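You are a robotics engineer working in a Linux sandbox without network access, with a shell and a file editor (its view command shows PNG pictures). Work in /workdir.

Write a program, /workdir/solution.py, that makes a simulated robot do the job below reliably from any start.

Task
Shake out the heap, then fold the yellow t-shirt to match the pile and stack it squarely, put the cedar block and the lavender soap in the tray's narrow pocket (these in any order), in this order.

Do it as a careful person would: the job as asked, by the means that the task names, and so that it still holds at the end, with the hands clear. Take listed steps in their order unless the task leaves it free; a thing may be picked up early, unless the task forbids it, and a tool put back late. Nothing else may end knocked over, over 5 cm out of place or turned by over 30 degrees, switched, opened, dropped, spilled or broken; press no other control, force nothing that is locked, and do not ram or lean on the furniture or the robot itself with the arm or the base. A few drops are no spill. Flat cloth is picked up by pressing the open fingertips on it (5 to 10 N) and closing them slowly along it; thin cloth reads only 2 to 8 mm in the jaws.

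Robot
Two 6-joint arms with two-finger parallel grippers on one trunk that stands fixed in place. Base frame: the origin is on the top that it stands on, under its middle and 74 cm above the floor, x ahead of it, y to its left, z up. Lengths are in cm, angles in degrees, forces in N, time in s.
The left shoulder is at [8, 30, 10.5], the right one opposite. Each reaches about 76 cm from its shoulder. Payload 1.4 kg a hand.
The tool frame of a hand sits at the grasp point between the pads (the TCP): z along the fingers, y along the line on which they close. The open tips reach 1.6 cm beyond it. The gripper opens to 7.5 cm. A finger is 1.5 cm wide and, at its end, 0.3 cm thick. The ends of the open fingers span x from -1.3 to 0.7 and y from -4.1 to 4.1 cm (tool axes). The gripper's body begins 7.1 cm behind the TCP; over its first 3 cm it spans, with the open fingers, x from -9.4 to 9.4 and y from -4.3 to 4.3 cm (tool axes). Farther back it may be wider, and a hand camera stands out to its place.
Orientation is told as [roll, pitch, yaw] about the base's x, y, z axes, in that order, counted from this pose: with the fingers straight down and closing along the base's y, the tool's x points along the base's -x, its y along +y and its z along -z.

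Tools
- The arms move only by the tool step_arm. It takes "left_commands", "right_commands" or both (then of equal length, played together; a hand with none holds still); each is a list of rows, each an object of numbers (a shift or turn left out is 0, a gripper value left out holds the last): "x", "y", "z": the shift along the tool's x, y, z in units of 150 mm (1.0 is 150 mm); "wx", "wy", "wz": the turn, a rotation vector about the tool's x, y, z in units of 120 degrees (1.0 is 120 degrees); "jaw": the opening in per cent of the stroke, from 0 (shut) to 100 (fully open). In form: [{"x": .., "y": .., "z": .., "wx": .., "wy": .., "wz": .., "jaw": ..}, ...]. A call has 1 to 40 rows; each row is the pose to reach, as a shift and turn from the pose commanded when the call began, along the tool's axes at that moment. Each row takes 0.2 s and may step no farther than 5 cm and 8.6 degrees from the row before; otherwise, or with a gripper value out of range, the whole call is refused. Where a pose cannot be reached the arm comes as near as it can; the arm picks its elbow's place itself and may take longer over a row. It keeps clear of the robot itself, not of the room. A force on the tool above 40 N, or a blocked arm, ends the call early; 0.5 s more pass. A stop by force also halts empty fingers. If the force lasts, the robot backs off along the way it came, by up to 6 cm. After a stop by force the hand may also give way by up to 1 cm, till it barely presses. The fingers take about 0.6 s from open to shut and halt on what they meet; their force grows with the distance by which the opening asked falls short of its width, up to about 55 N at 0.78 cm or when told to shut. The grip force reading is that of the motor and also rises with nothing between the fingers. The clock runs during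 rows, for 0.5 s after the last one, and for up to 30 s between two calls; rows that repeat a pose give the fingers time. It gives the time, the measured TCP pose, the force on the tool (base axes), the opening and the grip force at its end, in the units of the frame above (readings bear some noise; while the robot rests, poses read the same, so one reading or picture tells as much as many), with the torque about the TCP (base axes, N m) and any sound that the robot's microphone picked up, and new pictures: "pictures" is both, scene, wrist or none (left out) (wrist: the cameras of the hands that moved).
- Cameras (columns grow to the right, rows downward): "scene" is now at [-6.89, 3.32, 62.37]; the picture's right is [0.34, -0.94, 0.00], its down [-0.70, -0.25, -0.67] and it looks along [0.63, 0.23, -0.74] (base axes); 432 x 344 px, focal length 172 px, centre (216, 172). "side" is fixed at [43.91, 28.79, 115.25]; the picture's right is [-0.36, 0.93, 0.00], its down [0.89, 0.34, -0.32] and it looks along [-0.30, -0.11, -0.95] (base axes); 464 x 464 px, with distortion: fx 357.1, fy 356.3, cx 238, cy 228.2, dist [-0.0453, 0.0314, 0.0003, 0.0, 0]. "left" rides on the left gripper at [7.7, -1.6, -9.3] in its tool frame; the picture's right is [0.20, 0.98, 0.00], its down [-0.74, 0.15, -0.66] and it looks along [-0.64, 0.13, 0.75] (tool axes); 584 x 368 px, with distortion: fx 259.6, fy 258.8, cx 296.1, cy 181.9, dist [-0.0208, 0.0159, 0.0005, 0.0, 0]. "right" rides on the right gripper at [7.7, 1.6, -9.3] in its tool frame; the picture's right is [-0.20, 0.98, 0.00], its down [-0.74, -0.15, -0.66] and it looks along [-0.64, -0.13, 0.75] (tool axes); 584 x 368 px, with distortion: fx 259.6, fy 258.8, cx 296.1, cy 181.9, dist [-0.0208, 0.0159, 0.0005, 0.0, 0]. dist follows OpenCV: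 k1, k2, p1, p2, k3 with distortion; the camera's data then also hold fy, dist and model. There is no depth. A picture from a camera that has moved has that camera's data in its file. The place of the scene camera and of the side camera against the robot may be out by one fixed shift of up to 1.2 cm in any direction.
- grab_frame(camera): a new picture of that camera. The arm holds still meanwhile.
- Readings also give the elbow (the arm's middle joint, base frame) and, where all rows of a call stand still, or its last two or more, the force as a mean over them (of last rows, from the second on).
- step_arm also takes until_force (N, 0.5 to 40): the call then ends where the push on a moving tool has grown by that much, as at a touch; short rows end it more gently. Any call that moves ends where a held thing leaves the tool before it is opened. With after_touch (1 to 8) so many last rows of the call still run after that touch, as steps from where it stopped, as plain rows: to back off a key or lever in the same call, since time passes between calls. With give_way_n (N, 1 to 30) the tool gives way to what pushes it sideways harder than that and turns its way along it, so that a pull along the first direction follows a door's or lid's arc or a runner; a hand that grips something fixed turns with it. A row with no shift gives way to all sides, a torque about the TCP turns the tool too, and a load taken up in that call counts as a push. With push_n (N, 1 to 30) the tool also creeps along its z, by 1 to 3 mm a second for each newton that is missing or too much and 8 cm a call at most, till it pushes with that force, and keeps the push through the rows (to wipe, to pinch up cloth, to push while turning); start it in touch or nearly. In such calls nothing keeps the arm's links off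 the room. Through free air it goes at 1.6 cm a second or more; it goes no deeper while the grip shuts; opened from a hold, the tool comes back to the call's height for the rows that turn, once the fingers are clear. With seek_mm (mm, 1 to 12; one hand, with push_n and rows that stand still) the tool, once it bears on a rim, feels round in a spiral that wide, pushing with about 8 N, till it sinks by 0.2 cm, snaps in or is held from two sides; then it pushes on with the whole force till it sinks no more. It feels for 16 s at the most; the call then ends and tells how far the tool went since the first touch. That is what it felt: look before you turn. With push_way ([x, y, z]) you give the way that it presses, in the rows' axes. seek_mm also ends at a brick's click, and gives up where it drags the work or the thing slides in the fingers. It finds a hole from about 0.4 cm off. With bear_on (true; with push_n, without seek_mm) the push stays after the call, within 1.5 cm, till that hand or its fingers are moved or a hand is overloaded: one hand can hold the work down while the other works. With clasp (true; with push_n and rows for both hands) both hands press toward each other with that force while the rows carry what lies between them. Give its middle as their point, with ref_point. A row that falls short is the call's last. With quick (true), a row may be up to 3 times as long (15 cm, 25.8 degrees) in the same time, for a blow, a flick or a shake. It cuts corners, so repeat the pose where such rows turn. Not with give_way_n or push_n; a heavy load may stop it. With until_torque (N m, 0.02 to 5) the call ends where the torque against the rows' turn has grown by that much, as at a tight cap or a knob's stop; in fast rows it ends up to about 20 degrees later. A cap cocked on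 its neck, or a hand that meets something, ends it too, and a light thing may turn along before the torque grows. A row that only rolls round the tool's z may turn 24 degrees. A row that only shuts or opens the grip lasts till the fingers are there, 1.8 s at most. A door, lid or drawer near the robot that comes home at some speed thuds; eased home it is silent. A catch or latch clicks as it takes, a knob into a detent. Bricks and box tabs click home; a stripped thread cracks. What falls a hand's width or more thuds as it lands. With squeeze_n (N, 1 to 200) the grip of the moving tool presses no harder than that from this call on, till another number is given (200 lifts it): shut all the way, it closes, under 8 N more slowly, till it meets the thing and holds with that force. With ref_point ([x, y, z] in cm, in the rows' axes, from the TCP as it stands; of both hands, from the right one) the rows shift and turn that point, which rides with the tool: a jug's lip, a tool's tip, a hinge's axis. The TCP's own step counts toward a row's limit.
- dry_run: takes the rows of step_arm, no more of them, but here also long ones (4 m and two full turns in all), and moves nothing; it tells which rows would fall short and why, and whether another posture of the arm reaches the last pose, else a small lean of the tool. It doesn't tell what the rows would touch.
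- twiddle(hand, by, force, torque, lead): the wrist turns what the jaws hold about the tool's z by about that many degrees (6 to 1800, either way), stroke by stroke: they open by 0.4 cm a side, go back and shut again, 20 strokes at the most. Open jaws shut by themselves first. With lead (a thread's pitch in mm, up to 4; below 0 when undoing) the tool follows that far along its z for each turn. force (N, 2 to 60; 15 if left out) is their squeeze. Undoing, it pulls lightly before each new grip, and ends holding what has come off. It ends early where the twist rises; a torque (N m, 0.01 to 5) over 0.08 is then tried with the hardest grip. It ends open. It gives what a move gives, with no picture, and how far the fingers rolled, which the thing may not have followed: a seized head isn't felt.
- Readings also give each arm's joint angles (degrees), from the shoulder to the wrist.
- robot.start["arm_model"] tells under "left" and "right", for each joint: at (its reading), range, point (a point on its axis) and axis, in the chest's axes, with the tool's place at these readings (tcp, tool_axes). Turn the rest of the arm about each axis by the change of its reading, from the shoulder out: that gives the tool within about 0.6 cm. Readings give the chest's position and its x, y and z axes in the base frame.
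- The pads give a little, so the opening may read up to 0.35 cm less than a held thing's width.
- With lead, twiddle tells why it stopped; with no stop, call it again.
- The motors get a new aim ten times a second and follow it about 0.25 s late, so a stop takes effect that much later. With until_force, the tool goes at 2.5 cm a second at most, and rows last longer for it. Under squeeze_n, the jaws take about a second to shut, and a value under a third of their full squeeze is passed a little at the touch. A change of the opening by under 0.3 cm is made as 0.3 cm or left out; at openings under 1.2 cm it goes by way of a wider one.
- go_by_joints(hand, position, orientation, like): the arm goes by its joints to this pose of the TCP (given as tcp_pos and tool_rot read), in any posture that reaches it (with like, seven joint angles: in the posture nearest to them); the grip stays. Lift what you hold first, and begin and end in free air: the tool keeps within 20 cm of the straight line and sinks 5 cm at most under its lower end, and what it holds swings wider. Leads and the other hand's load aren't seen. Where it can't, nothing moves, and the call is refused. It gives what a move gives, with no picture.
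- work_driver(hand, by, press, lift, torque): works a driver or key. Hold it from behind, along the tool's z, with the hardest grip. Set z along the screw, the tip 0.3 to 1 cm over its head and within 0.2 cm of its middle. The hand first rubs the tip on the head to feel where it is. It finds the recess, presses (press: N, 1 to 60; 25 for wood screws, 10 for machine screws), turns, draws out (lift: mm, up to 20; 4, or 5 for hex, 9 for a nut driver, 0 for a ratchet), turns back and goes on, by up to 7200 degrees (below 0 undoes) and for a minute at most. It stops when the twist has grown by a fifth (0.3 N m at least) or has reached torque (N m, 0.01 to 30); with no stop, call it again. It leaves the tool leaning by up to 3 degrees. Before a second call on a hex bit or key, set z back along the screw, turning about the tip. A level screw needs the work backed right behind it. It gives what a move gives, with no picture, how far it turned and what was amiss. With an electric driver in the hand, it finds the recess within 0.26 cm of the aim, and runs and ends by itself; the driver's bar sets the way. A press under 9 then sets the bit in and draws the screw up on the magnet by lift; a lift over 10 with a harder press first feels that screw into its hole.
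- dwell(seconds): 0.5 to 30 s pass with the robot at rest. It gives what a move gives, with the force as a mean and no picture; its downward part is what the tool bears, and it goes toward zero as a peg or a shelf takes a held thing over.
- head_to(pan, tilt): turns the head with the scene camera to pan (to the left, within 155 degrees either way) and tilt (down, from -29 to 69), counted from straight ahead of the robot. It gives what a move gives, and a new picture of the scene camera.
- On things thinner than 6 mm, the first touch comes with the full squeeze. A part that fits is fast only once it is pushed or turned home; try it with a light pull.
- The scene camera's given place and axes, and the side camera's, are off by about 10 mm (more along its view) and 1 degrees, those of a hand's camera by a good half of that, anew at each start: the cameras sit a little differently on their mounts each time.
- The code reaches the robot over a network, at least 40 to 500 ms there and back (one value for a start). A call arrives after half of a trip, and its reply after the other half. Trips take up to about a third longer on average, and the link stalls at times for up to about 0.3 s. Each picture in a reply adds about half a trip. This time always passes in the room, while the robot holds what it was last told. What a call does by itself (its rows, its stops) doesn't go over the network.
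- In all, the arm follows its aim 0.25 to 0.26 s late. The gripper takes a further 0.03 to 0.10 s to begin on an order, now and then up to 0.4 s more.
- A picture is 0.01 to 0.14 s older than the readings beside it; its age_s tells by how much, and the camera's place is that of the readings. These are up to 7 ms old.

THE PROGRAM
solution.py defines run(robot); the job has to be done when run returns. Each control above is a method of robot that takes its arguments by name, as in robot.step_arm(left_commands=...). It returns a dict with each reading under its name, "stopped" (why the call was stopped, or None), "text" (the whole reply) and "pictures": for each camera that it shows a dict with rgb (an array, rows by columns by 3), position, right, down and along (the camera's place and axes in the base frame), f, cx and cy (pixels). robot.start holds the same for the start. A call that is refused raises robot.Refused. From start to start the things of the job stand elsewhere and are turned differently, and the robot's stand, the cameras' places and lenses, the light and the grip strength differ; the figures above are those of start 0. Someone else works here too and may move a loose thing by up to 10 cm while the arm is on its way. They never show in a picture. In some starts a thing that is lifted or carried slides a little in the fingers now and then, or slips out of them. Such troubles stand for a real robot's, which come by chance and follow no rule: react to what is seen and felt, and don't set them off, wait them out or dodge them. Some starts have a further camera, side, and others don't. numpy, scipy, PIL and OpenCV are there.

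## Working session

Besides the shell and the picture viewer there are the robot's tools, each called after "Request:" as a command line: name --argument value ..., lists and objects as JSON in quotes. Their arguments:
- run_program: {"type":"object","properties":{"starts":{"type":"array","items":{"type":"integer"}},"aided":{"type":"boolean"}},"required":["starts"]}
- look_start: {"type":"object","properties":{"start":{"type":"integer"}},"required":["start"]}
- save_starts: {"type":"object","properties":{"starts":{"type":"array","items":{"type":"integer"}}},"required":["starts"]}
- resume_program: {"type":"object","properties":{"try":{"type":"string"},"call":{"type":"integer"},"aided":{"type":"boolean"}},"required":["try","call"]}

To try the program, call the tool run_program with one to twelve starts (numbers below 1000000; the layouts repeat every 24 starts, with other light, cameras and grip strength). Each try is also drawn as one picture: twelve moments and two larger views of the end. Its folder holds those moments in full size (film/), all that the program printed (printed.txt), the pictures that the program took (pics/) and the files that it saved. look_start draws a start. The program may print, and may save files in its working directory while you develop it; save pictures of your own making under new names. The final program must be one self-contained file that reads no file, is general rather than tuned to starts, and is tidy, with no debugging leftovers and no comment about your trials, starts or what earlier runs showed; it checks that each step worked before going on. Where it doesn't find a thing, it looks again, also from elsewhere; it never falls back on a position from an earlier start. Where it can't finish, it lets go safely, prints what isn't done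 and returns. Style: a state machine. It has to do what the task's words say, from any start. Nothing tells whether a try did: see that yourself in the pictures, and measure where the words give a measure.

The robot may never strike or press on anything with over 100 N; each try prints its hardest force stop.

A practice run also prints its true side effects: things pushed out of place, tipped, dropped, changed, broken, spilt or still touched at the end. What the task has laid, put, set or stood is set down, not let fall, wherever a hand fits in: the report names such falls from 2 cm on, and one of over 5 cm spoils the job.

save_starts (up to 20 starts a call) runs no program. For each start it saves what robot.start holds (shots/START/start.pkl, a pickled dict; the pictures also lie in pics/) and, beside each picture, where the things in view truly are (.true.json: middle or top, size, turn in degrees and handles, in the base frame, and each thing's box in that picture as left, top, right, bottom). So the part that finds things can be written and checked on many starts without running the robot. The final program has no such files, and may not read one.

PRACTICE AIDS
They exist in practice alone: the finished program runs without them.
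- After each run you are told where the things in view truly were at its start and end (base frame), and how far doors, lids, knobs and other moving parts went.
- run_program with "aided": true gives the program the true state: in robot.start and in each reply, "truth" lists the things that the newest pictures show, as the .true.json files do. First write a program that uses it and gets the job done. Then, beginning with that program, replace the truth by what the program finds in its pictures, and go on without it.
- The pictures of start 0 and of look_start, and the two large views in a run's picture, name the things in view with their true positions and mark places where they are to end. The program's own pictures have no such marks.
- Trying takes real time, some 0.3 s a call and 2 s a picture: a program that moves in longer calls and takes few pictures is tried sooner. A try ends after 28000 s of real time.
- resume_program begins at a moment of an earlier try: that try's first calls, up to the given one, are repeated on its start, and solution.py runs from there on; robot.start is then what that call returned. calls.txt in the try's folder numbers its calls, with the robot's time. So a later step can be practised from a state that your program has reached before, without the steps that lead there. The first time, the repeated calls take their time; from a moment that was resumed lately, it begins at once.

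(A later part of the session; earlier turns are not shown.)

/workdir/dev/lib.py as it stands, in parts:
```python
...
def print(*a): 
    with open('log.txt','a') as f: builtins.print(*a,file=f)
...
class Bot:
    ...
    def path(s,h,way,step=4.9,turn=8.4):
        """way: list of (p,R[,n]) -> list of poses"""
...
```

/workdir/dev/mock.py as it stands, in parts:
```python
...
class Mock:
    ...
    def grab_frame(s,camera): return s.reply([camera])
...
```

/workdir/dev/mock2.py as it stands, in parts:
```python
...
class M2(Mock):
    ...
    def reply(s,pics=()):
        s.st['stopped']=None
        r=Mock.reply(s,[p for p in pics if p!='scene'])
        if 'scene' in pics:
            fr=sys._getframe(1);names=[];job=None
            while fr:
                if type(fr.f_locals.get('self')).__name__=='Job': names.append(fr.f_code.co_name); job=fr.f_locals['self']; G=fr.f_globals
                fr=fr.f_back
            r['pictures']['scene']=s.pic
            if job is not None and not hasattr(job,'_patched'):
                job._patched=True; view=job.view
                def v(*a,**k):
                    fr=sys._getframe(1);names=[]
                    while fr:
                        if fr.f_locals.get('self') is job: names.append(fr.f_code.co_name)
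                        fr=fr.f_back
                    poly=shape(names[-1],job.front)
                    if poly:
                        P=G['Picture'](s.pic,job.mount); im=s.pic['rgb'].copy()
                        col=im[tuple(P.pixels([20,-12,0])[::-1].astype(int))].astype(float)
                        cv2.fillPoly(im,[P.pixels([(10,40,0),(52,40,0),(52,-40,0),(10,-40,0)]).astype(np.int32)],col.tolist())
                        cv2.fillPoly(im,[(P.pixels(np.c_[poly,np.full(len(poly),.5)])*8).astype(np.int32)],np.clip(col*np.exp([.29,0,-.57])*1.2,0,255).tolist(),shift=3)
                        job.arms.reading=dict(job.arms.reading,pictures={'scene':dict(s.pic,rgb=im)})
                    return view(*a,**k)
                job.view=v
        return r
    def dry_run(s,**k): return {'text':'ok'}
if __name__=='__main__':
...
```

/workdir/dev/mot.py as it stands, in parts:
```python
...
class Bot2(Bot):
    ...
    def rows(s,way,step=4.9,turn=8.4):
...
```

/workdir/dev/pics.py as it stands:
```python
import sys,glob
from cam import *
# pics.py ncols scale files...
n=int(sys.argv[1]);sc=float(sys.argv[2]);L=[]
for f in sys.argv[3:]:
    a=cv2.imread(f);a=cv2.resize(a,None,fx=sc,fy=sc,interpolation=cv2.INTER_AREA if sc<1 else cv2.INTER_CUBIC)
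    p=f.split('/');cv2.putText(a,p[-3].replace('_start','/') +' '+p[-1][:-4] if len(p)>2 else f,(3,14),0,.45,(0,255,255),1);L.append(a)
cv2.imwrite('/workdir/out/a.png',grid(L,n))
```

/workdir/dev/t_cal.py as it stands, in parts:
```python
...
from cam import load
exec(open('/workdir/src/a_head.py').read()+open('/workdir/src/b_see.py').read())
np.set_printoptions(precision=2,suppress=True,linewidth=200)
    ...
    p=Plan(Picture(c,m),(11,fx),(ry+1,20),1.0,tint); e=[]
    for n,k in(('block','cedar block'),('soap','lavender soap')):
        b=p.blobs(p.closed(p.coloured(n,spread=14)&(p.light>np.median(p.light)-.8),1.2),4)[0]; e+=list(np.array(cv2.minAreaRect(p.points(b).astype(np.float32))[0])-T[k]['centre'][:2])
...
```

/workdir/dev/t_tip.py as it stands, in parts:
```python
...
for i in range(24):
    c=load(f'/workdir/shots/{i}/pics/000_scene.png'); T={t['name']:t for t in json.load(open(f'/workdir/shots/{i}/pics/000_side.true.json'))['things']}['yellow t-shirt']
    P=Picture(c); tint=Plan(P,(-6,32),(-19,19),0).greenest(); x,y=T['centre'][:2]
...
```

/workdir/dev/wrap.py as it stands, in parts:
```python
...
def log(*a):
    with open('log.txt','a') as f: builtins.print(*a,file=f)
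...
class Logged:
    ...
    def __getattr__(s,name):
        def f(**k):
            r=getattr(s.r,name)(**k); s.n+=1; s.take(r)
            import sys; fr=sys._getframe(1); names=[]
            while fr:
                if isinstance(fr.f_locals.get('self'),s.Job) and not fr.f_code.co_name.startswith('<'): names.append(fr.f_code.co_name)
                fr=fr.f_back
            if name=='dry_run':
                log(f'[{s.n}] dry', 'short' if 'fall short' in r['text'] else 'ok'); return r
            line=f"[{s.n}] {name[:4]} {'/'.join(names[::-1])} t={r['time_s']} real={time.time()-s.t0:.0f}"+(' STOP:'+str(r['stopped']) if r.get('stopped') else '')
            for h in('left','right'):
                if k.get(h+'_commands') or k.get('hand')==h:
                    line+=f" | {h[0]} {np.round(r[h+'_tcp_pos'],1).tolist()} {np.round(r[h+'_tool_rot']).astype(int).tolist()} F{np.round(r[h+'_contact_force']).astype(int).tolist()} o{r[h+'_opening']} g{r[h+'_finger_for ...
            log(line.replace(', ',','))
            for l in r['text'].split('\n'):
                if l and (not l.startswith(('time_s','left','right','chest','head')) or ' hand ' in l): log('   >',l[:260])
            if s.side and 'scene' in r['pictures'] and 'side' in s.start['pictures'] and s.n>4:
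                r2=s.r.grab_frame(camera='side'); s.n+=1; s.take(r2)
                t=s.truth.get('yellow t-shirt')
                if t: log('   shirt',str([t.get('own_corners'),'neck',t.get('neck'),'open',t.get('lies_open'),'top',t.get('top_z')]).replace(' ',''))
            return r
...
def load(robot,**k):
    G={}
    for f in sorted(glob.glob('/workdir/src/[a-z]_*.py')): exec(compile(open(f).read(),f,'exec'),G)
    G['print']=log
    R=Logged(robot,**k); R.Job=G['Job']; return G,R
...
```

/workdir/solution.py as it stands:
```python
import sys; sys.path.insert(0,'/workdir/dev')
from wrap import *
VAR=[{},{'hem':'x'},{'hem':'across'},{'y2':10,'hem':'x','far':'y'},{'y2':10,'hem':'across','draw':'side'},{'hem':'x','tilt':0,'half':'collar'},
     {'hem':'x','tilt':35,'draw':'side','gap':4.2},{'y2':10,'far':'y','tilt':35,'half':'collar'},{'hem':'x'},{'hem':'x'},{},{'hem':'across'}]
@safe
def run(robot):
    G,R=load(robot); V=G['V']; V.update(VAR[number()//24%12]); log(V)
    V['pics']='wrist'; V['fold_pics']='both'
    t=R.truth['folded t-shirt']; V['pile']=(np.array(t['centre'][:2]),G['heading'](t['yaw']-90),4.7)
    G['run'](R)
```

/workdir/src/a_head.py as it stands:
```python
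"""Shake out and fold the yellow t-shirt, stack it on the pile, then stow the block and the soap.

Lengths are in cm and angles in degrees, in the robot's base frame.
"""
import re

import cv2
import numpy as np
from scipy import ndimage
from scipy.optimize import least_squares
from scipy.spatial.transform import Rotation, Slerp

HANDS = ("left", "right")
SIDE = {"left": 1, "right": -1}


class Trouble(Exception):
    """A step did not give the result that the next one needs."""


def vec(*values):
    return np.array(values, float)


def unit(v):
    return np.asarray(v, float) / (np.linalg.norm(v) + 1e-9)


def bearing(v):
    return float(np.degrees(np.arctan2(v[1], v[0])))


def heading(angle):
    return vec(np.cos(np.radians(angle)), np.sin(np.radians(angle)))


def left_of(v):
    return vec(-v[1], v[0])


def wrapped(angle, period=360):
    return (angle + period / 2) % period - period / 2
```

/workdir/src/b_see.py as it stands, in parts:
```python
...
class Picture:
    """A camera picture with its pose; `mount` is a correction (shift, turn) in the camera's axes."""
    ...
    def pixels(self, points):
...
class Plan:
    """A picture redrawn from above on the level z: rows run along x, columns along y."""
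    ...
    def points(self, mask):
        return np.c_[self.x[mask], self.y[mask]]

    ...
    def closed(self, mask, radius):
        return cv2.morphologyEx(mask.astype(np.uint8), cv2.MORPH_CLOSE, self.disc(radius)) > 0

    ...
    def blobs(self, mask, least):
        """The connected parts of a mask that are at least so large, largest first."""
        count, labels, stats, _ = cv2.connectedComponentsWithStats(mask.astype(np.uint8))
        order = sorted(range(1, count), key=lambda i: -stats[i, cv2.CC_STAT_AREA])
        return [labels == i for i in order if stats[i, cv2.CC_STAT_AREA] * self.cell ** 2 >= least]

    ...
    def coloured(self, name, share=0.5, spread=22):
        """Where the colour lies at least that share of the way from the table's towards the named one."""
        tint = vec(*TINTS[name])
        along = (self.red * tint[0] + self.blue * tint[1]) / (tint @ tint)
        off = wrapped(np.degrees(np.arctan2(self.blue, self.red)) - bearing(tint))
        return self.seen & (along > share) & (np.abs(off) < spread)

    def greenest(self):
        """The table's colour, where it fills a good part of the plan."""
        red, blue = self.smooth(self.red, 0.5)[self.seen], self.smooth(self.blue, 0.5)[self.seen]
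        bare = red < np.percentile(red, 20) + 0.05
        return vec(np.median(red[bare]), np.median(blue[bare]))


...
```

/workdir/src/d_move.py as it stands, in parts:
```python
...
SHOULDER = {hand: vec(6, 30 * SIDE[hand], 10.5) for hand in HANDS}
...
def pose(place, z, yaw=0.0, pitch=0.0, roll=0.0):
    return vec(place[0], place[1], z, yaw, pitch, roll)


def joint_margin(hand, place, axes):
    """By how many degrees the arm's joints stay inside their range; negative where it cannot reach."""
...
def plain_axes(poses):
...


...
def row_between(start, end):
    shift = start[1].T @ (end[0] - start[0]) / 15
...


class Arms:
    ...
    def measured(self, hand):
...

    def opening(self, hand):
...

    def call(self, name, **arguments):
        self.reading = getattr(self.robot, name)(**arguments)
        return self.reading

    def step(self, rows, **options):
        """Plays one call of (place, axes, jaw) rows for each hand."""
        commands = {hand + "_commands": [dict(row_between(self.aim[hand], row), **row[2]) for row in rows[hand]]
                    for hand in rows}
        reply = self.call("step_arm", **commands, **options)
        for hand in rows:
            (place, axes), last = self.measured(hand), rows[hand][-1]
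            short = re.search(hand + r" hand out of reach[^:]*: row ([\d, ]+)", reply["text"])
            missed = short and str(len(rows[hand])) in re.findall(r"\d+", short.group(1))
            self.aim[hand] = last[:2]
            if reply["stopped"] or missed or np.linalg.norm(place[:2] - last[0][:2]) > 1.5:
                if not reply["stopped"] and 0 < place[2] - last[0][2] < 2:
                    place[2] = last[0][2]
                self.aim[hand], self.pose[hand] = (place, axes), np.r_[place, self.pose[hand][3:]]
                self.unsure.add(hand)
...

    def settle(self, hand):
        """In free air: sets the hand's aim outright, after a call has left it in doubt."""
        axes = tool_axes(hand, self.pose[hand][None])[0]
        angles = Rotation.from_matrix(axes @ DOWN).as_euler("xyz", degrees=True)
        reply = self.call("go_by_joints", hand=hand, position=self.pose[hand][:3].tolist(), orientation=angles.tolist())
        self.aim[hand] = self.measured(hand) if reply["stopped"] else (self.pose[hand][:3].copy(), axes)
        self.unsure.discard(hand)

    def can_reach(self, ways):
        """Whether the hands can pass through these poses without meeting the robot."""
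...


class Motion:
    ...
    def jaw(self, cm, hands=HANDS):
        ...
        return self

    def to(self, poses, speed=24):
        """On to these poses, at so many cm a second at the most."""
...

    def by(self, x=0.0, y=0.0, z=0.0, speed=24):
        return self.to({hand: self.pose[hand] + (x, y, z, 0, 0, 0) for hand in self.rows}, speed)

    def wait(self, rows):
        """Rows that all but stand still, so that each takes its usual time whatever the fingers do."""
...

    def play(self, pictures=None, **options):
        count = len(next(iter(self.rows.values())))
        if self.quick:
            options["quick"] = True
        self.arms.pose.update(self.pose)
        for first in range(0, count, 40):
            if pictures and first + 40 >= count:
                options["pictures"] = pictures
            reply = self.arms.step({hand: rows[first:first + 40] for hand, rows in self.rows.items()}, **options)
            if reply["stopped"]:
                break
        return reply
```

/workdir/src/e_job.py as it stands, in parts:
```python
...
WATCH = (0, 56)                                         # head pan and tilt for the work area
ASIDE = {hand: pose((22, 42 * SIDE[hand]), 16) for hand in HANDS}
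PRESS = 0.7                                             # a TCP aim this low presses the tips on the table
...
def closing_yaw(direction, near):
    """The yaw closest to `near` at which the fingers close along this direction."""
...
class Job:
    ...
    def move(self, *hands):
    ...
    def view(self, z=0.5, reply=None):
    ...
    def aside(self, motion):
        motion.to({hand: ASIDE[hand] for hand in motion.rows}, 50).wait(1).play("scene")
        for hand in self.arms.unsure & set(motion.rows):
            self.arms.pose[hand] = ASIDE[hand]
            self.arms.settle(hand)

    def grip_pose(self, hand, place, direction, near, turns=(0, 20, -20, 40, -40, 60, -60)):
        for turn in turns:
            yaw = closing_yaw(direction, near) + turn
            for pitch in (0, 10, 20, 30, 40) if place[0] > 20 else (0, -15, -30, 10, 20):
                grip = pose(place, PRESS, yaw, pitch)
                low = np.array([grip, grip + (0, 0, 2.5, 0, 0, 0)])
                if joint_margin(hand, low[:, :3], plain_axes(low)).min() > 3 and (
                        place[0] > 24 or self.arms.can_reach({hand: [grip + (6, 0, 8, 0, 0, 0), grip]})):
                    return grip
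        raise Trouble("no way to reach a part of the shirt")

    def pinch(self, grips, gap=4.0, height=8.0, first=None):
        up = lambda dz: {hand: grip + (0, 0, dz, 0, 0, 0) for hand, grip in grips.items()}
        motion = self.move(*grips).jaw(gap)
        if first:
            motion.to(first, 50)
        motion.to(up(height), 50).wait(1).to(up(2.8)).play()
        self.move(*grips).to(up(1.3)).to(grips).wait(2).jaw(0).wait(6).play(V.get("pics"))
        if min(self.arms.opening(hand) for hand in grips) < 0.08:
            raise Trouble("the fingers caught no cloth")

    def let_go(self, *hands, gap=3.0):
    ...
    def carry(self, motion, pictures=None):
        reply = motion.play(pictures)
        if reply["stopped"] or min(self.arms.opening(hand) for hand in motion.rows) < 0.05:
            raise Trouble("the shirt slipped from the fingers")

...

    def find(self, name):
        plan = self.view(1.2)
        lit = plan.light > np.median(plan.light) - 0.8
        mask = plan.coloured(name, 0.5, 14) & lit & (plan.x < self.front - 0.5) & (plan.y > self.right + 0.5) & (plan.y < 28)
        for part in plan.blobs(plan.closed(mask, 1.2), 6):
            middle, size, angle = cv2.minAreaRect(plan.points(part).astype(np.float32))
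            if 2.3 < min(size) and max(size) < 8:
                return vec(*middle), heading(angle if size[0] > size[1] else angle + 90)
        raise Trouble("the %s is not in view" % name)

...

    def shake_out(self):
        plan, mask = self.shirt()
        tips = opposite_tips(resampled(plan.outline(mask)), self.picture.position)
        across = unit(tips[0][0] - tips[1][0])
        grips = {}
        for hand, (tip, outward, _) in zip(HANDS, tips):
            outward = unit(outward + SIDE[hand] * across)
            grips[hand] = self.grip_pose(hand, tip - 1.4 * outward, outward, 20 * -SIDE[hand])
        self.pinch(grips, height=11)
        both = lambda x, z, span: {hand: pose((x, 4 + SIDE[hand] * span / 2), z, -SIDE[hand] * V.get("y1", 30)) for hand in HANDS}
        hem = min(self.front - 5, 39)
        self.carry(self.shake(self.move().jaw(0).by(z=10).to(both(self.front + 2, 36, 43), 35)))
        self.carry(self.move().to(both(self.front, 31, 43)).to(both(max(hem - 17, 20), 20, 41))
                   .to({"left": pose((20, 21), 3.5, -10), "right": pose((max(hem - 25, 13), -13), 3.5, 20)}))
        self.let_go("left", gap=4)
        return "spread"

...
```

```bash
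cd /workdir; for s in 13 61 218; do cut -c1-230 runs/013_start$s/log.txt | head -24; done; cat runs/013_start13/calls.txt; python3 dev/pics.py 4 1 runs/013_start13/film/*.png; ls runs/013_start13/film
```

```text
{}
[1] step survey t=2.2 real=3 | l [22.1,42.1,16.1] [0,0,0] F[2,1,2] o7.5 g0 | r [22.3,-42.0,16.1] [0,0,0] F[2,0,2] o7.5 g0
[2] go_b survey t=3.0 real=4 | l [22.1,42.1,16.0] [0,0,0] F[0,1,1] o7.5 g0
[3] go_b survey t=3.8 real=4 | r [22.2,-42.1,16.1] [0,0,0] F[1,0,2] o7.5 g0
[4] head survey t=5.2 real=6
[5] step clear_area t=11.9 real=16 | r [28.1,-23.2,2.0] [0,0,96] F[-1,-1,0] o3.37 g16
[6] step clear_area t=15.9 real=24 | r [21.2,-34.0,5.5] [0,-1,0] F[0,0,2] o3.37 g16
   > right hand out of reach, approached as far as the arm can: row 17 (row 17: the arm would meet the robot's body; short by 0.9 cm and 0.0 degrees)
[7] step clear_area/let_go/aside t=18.5 real=28 | r [21.6,-39.1,17.3] [0,0,0] F[-1,1,-3] o5.97 g0
   > right hand out of reach, approached as far as the arm can: row 9 (row 9: joint 4 at its end (1 is at the shoulder); short by 3.3 cm and 0.0 degrees)
   shirt [[[37.9,2.6,0.1],[31.3,-0.5,0.1],[22.6,7.4,0.1],[38.2,-5.9,0.1]],'neck',[21.9,-1.0,0.5],'open',0.21,'top',11.1]
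[9] go_b clear_area/let_go/aside t=19.6 real=30 | r [22.0,-41.9,16.3] [-1,0,0] F[-1,0,1] o5.97 g0
Traceback (most recent call last):
  File "/workdir/dev/wrap.py", line 40, in g
    try: f(robot)
         ~^^^^^^^
  File "solution.py", line 10, in run
    G['run'](R)
    ~~~~~~~~^^^
  File "/workdir/src/e_job.py", line 306, in run
    state = getattr(job, state)()
  File "/workdir/src/e_job.py", line 126, in clear_area
    place, along = self.find(name)
                   ~~~~~~~~~^^^^^^
{'hem': 'across'}
[1] step survey t=2.2 real=3 | l [22.0,42.4,15.8] [0,0,0] F[3,0,2] o7.5 g0 | r [22.2,-42.0,16.4] [0,0,0] F[2,0,1] o7.5 g0
[2] go_b survey t=3.3 real=4 | l [21.9,42.2,15.9] [0,0,0] F[-2,0,-3] o7.5 g0
[3] go_b survey t=4.4 real=5 | r [22.0,-42.0,16.2] [0,0,0] F[2,0,0] o7.5 g0
[4] head survey t=6.0 real=7
[5] step clear_area t=14.7 real=18 | r [28.0,-22.9,2.1] [0,0,97] F[0,-1,1] o0.0 g0
[6] step clear_area t=18.9 real=24 | r [21.0,-34.1,5.6] [0,0,0] F[0,0,1] o0.0 g0
   > right hand out of reach, approached as far as the arm can: row 17 (row 17: the arm would meet the robot's body; short by 1.1 cm and 0.0 degrees)
[7] step clear_area/let_go/aside t=22.0 real=28 | r [21.3,-38.6,17.3] [0,0,0] F[-1,2,-3] o5.96 g0
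   > right hand out of reach, approached as far as the arm can: row 9 (row 9: joint 4 at its end (1 is at the shoulder); short by 4.3 cm and 0.0 degrees)
   shirt [[[37.9,2.6,0.1],[31.3,-0.5,0.1],[22.6,7.4,0.1],[38.2,-5.9,0.1]],'neck',[21.9,-1.0,0.5],'open',0.21,'top',11.1]
[9] go_b clear_area/let_go/aside t=23.8 real=31 | r [21.7,-41.8,16.0] [0,1,0] F[0,2,-2] o5.96 g0
Traceback (most recent call last):
  File "/workdir/dev/wrap.py", line 40, in g
    try: f(robot)
         ~^^^^^^^
  File "solution.py", line 10, in run
    G['run'](R)
    ~~~~~~~~^^^
  File "/workdir/src/e_job.py", line 306, in run
    state = getattr(job, state)()
  File "/workdir/src/e_job.py", line 126, in clear_area
    place, along = self.find(name)
                   ~~~~~~~~~^^^^^^
{'hem': 'x'}
[1] step survey t=1.9 real=3 | l [22.5,42.1,16.1] [0,0,0] F[0,-1,0] o7.52 g0 | r [22.5,-42.0,16.0] [0,0,0] F[1,1,0] o7.52 g0
[2] go_b survey t=2.8 real=4 | l [22.3,42.0,16.0] [0,0,0] F[2,1,1] o7.52 g0
[3] go_b survey t=3.5 real=5 | r [22.4,-42.1,16.0] [0,0,0] F[2,-1,2] o7.52 g0
[4] head survey t=4.9 real=7
[5] step clear_area t=7.1 real=10 | r [13.6,-18.3,7.7] [0,0,64] F[1,0,2] o7.52 g0
   > right hand out of reach, approached as far as the arm can: row 6 (row 6: the arm would meet the robot's body; short by 2.1 cm and 0.0 degrees)
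[6] step clear_area t=10.9 real=15 | r [21.1,-32.4,7.9] [0,0,0] F[0,1,2] o7.52 g0
[7] step clear_area/let_go/aside t=13.7 real=19 | r [21.0,-32.3,16.7] [0,0,0] F[-2,0,-3] o6.0 g0
   > right hand out of reach, approached as far as the arm can: row 8 (row 8: joint 4 at its end (1 is at the shoulder); short by 0.6 cm and 0.0 degrees)
   shirt [[[21.8,5.5,0.1],[14.6,4.7,0.1],[9.0,15.0,0.1],[19.3,-2.7,0.1]],'neck',[5.5,7.4,0.5],'open',0.2,'top',11.1]
[9] go_b clear_area/let_go/aside t=14.9 real=21 | r [21.7,-41.8,15.9] [0,1,0] F[-2,0,-3] o6.0 g0
Traceback (most recent call last):
  File "/workdir/dev/wrap.py", line 40, in g
    try: f(robot)
         ~^^^^^^^
  File "solution.py", line 10, in run
    G['run'](R)
    ~~~~~~~~^^^
  File "/workdir/src/e_job.py", line 306, in run
    state = getattr(job, state)()
  File "/workdir/src/e_job.py", line 126, in clear_area
    place, along = self.find(name)
                   ~~~~~~~~~^^^^^^
1 2.2 s step_arm
2 3.0 s go_by_joints
3 3.8 s go_by_joints
4 5.2 s head_to
5 11.9 s step_arm
6 15.9 s step_arm
7 18.5 s step_arm
8 18.7 s grab_frame
9 19.6 s go_by_joints
10 19.7 s grab_frame
00_0s.png
01_0s.png
02_5s.png
03_5s.png
04_12s.png
05_12s.png
06_19s.png
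07_19s.png
08_20s.png
09_20s.png
10_20s.png
11_20s.png
```

```bash
cd /workdir; grep -h "out of reach" runs/00[3-9]*/log.txt runs/00[3-9]*/printed.txt 2>/dev/null | cut -c1-330 | sort | uniq | head -30; grep -h -B1 -A1 "out of reach" runs/009_start13/log.txt | cut -c1-260
```

```text
      > left hand out of reach, approached as far as the arm can: row 1 (row 1: joint 4 at its end (1 is at the shoulder); short by 0.9 cm and 0.0 degrees)
      > left hand out of reach, approached as far as the arm can: row 1 (row 1: joint 4 at its end (1 is at the shoulder); short by 1.3 cm and 0.0 degrees)
      > left hand out of reach, approached as far as the arm can: row 1 (row 1: joint 4 at its end (1 is at the shoulder); short by 1.9 cm and 1.0 degrees)
      > left hand out of reach, approached as far as the arm can: row 1 (row 1: joint 4 at its end (1 is at the shoulder); short by 2.0 cm and 0.0 degrees)
      > left hand out of reach, approached as far as the arm can: row 1 (row 1: joint 4 at its end (1 is at the shoulder); short by 2.0 cm and 1.0 degrees)
      > left hand out of reach, approached as far as the arm can: row 1 (row 1: joint 4 at its end (1 is at the shoulder); short by 2.2 cm and 6.0 degrees)
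      > left hand out of reach, approached as far as the arm can: row 1 (row 1: joint 4 at its end (1 is at the shoulder); short by 4.4 cm and 11.0 degrees)
      > left hand out of reach, approached as far as the arm can: row 1 (row 1: joint 4 at its end (1 is at the shoulder); short by 4.4 cm and 13.0 degrees)
      > left hand out of reach, approached as far as the arm can: row 1 (row 1: joint 4 at its end (1 is at the shoulder); short by 4.6 cm and 14.0 degrees)
      > left hand out of reach, approached as far as the arm can: row 1 (row 1: joint 4 at its end (1 is at the shoulder); short by 4.7 cm and 13.0 degrees)
      > left hand out of reach, approached as far as the arm can: row 1 (row 1: joint 4 at its end (1 is at the shoulder); short by 7.0 cm and 17.0 degrees)
      > left hand out of reach, approached as far as the arm can: row 1 (row 1: the arm would meet the other arm; short by 6.0 cm and 13.0 degrees)
      > left hand out of reach, approached as far as the arm can: row 12 (row 12: the arm would meet the robot's body; short by 0.3 cm and 0.0 degrees)
      > left hand out of reach, approached as far as the arm can: row 12 (row 12: the arm would meet the robot's body; short by 0.5 cm and 0.0 degrees)
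      > left hand out of reach, approached as far as the arm can: row 13 (row 13: the arm would meet the robot's body; short by 0.3 cm and 0.0 degrees)
      > left hand out of reach, approached as far as the arm can: row 13 (row 13: the arm would meet the robot's body; short by 0.6 cm and 0.0 degrees)
      > left hand out of reach, approached as far as the arm can: row 13 (row 13: the arm would meet the robot's body; short by 0.8 cm and 0.0 degrees)
      > left hand out of reach, approached as far as the arm can: row 13 (row 13: the arm would meet the robot's body; short by 0.9 cm and 0.0 degrees)
      > left hand out of reach, approached as far as the arm can: row 17 (row 17: the arm would meet the robot's body; short by 2.4 cm and 2.0 degrees)
      > left hand out of reach, approached as far as the arm can: row 17 (row 17: the arm would meet the robot's body; short by 2.5 cm and 2.0 degrees)
      > left hand out of reach, approached as far as the arm can: row 17 (row 17: the arm would meet the robot's body; short by 3.3 cm and 2.0 degrees)
      > left hand out of reach, approached as far as the arm can: row 17 (row 17: the arm would meet the robot's body; short by 3.4 cm and 2.0 degrees)
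      > left hand out of reach, approached as far as the arm can: row 2 (row 2: joint 4 at its end (1 is at the shoulder); short by 4.9 cm and 1.0 degrees)
      > left hand out of reach, approached as far as the arm can: row 2 (row 2: the arm would meet the other arm; short by 1.0 cm and 0.0 degrees)
      > left hand out of reach, approached as far as the arm can: row 3 (row 3: joint 4 at its end (1 is at the shoulder); short by 2.5 cm and 0.0 degrees)
      > left hand out of reach, approached as far as the arm can: row 4 (row 4: joint 4 at its end (1 is at the shoulder); short by 2.4 cm and 7.0 degrees)
      > left hand out of reach, approached as far as the arm can: row 4 (row 4: joint 4 at its end (1 is at the shoulder); short by 3.8 cm and 1.0 degrees)
      > left hand out of reach, approached as far as the arm can: row 4 (row 4: joint 4 at its end (1 is at the shoulder); short by 6.7 cm and 15.0 degrees)
      > left hand out of reach, approached as far as the arm can: row 4 (row 4: joint 4 at its end (1 is at the shoulder); short by 7.0 cm and 15.0 degrees)
      > left hand out of reach, approached as far as the arm can: row 5 (row 5: joint 4 at its end (1 is at the shoulder); short by 2.7 cm and 0.0 degrees)
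      r [17.92, -14.22, 3.2] [0.0, -4.6, 69.8] F [3.1, 2.6, 3.2] o 0.47 58.7 cmd [ 17. -16.   3.]
      > left hand out of reach, approached as far as the arm can: row 12 (row 12: the arm would meet the robot's body; short by 0.3 cm and 0.0 degrees)
[9] step_arm open t=22.3 real=228 
```

```bash
cd /workdir; python3 - <<'E'
import re
p='src/d_move.py'; s=open(p).read()
a=s.index('    def call(self, name'); b=s.index('    def settle')
s=s[:a]+'''    def call(self, name, **arguments):
        self.reading = {**self.reading, "stopped": None, **getattr(self.robot, name)(**arguments)}
        return self.reading

    def step(self, rows, **options):
        """Plays one call of (place, axes, jaw) rows for each hand; tells whether it ran to its end."""
        commands = {hand + "_commands": [dict(row_between(self.aim[hand], row), **row[2]) for row in rows[hand]]
                    for hand in rows}
        reply = self.call("step_arm", **commands, **options)
        whole = not reply["stopped"] and "out of reach" not in reply["text"]
        for hand in rows:
            self.aim[hand] = rows[hand][-1][:2] if whole else self.measured(hand)
            if not whole:
                self.pose[hand] = np.r_[self.aim[hand][0], self.reading[hand + "_tool_rot"][2], 0, 0]
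                self.unsure.add(hand)
        return whole

'''+s[b:]
a=s.index('    def by(self')
s=s[:a]+'''    def travel(self, poses):
        """On through free air, giving the arms' own shoulders a wide berth."""
        bends = {}
        for hand, end in poses.items():
            start = self.pose[hand]
            share = (SHOULDER[hand][1] - start[1]) / (end[1] - start[1] + 1e-9)
            bend = start + share * (end - start)
            if 0 < share < 1 and bend[0] < 25:
                bends[hand] = np.r_[25, bend[1], max(bend[2], 11), bend[3:]]
        if bends:
            self.to({hand: bends.get(hand, (self.pose[hand] + end) / 2) for hand, end in poses.items()}, 50)
        return self.to(poses, 50)

'''+s[a:]
a=s.index('    def play(self')
s=s[:a]+'''    def play(self, pictures=None, **options):
        """Tells whether the hands got to the end."""
        count = len(next(iter(self.rows.values())))
        if self.quick:
            options["quick"] = True
        self.arms.pose.update(self.pose)
        for first in range(0, count, 40):
            if pictures and first + 40 >= count:
                options["pictures"] = pictures
            if not self.arms.step({hand: rows[first:first + 40] for hand, rows in self.rows.items()}, **options):
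                return False
        return True
'''
open(p,'w').write(s)
p='src/a_head.py'; s=open(p).read(); open(p,'w').write(s.replace('import re\n\n',''))

p='src/e_job.py'; s=open(p).read()
s=s.replace('pose((22, 42 * SIDE[hand]), 16)','pose((24, 42 * SIDE[hand]), 15)')
s=s.replace('motion.to({hand: ASIDE[hand] for hand in motion.rows}, 50).wait(1).play("scene")','motion.travel({hand: ASIDE[hand] for hand in motion.rows}).wait(1).play("scene")')
s=s.replace('''            motion.to(first, 50)
        motion.to(up(height), 50).wait(1).to(up(2.8)).play()
''','''            motion.travel(first)
        motion.travel(up(height)).wait(1).to(up(2.8)).play()
''')
s=s.replace('''        reply = motion.play(pictures)
        if reply["stopped"] or min(''','''        if not motion.play(pictures):
            print("A hand fell short of its way.")
        if min(''')
a=s.index('    def find(self'); b=s.index('    def shake_out')
s=s[:a]+'''    def spot(self, plan, name, where):
        """The middle and the long axis of a small thing, or None."""
        lit = plan.light > np.median(plan.light[plan.seen]) - 0.8
        for part in plan.blobs(plan.closed(plan.coloured(name, 0.5, 14) & lit & where, 1.2), 6):
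            middle, size, angle = cv2.minAreaRect(plan.points(part).astype(np.float32))
            if 2.3 < min(size) and max(size) < 8.5:
                return vec(*middle), heading(angle if size[0] > size[1] else angle + 90)
        return None

    def find(self, name):
        plan = self.view(1.2)
        found = self.spot(plan, name, (plan.x < self.front - 0.5) & (plan.y > self.right + 0.5) & (plan.y < 28))
        if not found:
            raise Trouble("the %s is not in view" % name)
        return found

    def first_reachable(self, hand, poses):
        for end in poses:
            low = np.array([end, end + (0, 0, 2.5, 0, 0, 0)])
            way = [np.r_[max(end[0], 26), end[1], 12, end[3:]], np.r_[end[:2], 11, end[3:]], end]
            if joint_margin(hand, low[:, :3], plain_axes(low)).min() > 3 and self.arms.can_reach({hand: way}):
                return end
        raise Trouble("the %s hand finds no way to its place" % hand)

    def take(self, hand, name, ends_only=False):
        """Picks up a small thing; gives the angle from the hand's yaw to the thing's long axis."""
        for _ in range(4):
            place, along = self.find(name)
            yaws = [bearing(along) + turn for turn in ((90, -90) if ends_only else (0, 180, 90, -90))]
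            grip = self.first_reachable(hand, [pose(place, 1.9, wrapped(yaw), pitch) for pitch in (0, -15, 15, 30)
                                               for yaw in sorted(yaws, key=lambda yaw: abs(wrapped(yaw)) + 50 * (yaws.index(yaw) > 1))])
            angle = wrapped(bearing(along) - grip[3], 180)
            self.move(hand).jaw(7.5).travel({hand: grip + (0, 0, 9, 0, 0, 0)}).wait(1).play("wrist")
            picture = Picture(self.arms.reading["pictures"][hand])
            window = [(middle - 9, middle + 9) for middle in place]
            plan = Plan(picture, *window, 1.5, Plan(picture, *window, 1.5).greenest())
            near = self.spot(plan, name, plan.seen)
            print("take", name, place, bearing(along), near and (near[0], bearing(near[1])))
            if near and np.linalg.norm(near[0] - place) < 2.8 and abs(wrapped(bearing(near[1]) - bearing(along), 180)) < 20:
                self.move(hand).to({hand: grip}, 20).wait(1).jaw(0).wait(6).play(squeeze_n=25)
                if abs(self.arms.opening(hand) - THINGS[name][int(abs(angle) < 45)]) < 0.6:
                    return angle
                self.move(hand).jaw(7.5).wait(4).by(z=8).play()
            self.aside(self.move(hand))
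        raise Trouble("the %s could not be picked up" % name)

    def put(self, hand, places):
        """Sets the held thing down on the table, in the first of these poses that the hand can reach."""
        held, end = self.arms.opening(hand), self.first_reachable(hand, places)
        if self.move(hand).by(z=6).to({hand: end + (0, 0, 6, 0, 0, 0)}).wait(1).to({hand: end}, 15).wait(2).play():
            self.let_go(hand, gap=min(held + 2, 7.5))
        else:
            raise Trouble("a thing could not be set down")

    def clear_area(self):
        y = max(self.right + 4.5, -35)
        for name, x in (("block", min(self.front - 4, 36)), ("soap", 26)):
            if self.find(name)[0][1] > -29:
                angle = self.take("right", name)
                pitch = self.arms.pose["right"][4]
                self.put("right", [pose((x, y), 1.9, yaw, pitch) for yaw in (0, 45, 90, -45)])
        self.move("right").wait(1).play("scene", squeeze_n=200)
        return "shake_out"

'''+s[b:]
s=s.replace('V = {}','THINGS = {"block": (5.0, 3.2), "soap": (5.6, 3.4)}      # length and width\nV = {}')
a=s.index('    def grip_pose'); b=s.index('    def pinch')
s=s[:a]+'''    def grip_pose(self, hand, place, direction, near):
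        pitches = (0, 10, 20, 30, 40) if place[0] > 20 else (0, -15, -30, 10, 20)
        return self.first_reachable(hand, [pose(place, PRESS, closing_yaw(direction, near) + turn, pitch)
                                           for turn in (0, 20, -20, 40, -40, 60, -60, 180, -180) for pitch in pitches])

'''+s[b:]
open(p,'w').write(s)
p='dev/wrap.py'; s=open(p).read()
s=s.replace('''            line=f"[{s.n}] {name[:4]} {'/'.join(names[::-1])} t={r['time_s']}''','''            line=f"[{s.n}] {name[:4]} {'/'.join(names[::-1])} t={r.get('time_s')}''')
s=s.replace("and s.n>4:","and s.n>4 and names[-1] not in('survey','clear_area'):").replace("for l in r['text'].split","for l in r.get('text','').split")
s=s.replace("log(f'[{s.n}] dry', 'short' if 'fall short' in r['text'] else 'ok'); return r","s.n-=1\n                if 'fall short' in r['text']: log('   dry',r['text'][:150].replace('\\n',' '))\n                return r")
open(p,'w').write(s)
p='dev/mock2.py'; s=open(p).read()
s=s.replace("    def dry_run","    def grab_frame(s,camera): return {'pictures':s.reply([camera])['pictures'],'text':''}\n    def dry_run")
s=s.replace("job._patched=True;","job._patched=True; job.take=lambda *a,**k:0;")
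open(p,'w').write(s)
E
python3 dev/mock2.py 13; grep -A12 Traceback /tmp/mock_start13/log.txt; grep -c . runs/012_start13/calls.txt; head -3 runs/012_start13/calls.txt
```

```text
mock time 113.3
18
1 1.2 s go_by_joints
2 2.4 s go_by_joints
3 2.5 s dry_run
```

```bash
cd /workdir; sed -i 's/^            if name==.dry_run.:$/&/; s/                s.n-=1$/                pass/' dev/wrap.py; sed 's/ job.take=lambda \*a,\*\*k:0;//' dev/mock2.py > dev/mock3.py; python3 dev/mock3.py 13; cut -c1-200 /tmp/mock_start13/log.txt | tail -22; rm dev/mock3.py
```

```text
EXC ValueError('The truth value of an array with more than one element is ambiguous. Use a.any() or a.all()')
mock time 7.6
[2] go_b survey t=3.2 real=0 | l [24.0,42.0,15.0] [0,0,0] F[0,0,0] o7.5 g0
[3] go_b survey t=4.7 real=0 | r [24.0,-42.0,15.0] [0,0,0] F[0,0,0] o7.5 g0
[4] head survey t=5.9 real=0
[6] step clear_area/take t=7.6 real=0 | r [37.9,-25.4,10.9] [0,0,-63] F[0,0,0] o7.5 g0
Traceback (most recent call last):
  File "/workdir/dev/wrap.py", line 42, in g
    try: f(robot)
         ~^^^^^^^
  File "/workdir/solution.py", line 10, in run
    G['run'](R)
    ~~~~~~~~^^^
  File "/workdir/src/e_job.py", line 342, in run
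    state = getattr(job, state)()
  File "/workdir/src/e_job.py", line 168, in clear_area
    angle = self.take("right", name)
  File "/workdir/src/e_job.py", line 143, in take
    picture = Picture(self.arms.reading["pictures"][hand])
  File "/workdir/src/b_see.py", line 19, in __init__
    self.distortion = np.array(data.get("dist") or np.zeros(5), float)
                               ^^^^^^^^^^^^^^^^^^^^^^^^^^^^^^^
ValueError: The truth value of an array with more than one element is ambiguous. Use a.any() or a.all()
```

```bash
cd /workdir; sed -i 's/np.array(data.get("dist") or np.zeros(5), float)/np.array(data.get("dist", np.zeros(5)), float)/' src/b_see.py
cat > dev/t_wrist.py <<'E'
import sys,glob,json,pickle; sys.path.insert(0,'/workdir/dev')
G={}
for f in sorted(glob.glob('/workdir/src/[a-z]_*.py')): exec(compile(open(f).read(),f,'exec'),G)
globals().update(G); np.set_printoptions(precision=1,suppress=True)
for i in range(24):
    s=pickle.load(open(f'/workdir/shots/{i}/start.pkl','rb')); T={t['name']:t for t in json.load(open(f'/workdir/shots/{i}/pics/000_side.true.json'))['things']}
    P=Picture(s['pictures']['right']); out=[]
    for n,k in(('block','cedar block'),('soap','lavender soap')):
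        c=np.array(T[k]['centre'][:2]); w=[(m-9,m+9) for m in c]
        u=P.pixels(np.r_[c,1.5])
        if not(40<u[0]<540 and 40<u[1]<330): continue
        pl=Plan(P,*w,1.5,Plan(P,*w,1.5).greenest()); r=Job.spot(None,pl,n,pl.seen)
        out.append((n,u.round(),r and (r[0]-c,round(wrapped(bearing(r[1])-T[k]['yaw'],180)))))
    print(i,str(out).replace('array',''))
E
python3 dev/t_wrist.py
```

```text
0 []
1 []
2 []
3 [('block', ([461.,  45.]), (([ 0.4, -1.1]), 1))]
4 []
5 []
6 []
7 []
8 []
9 [('block', ([520.,  53.]), (([-1.4, -0.4]), 0))]
10 []
11 [('block', ([367.,  49.]), (([-1.3, -0.5]), 0))]
12 [('block', ([252.,  98.]), (([ 0.2, -0.2]), 0))]
13 [('block', ([343.,  62.]), (([-0.1,  0.9]), 3))]
14 [('block', ([329.,  44.]), (([ 0.1, -0.2]), 2))]
15 []
16 []
17 []
18 []
19 []
20 []
21 []
22 []
23 []
```

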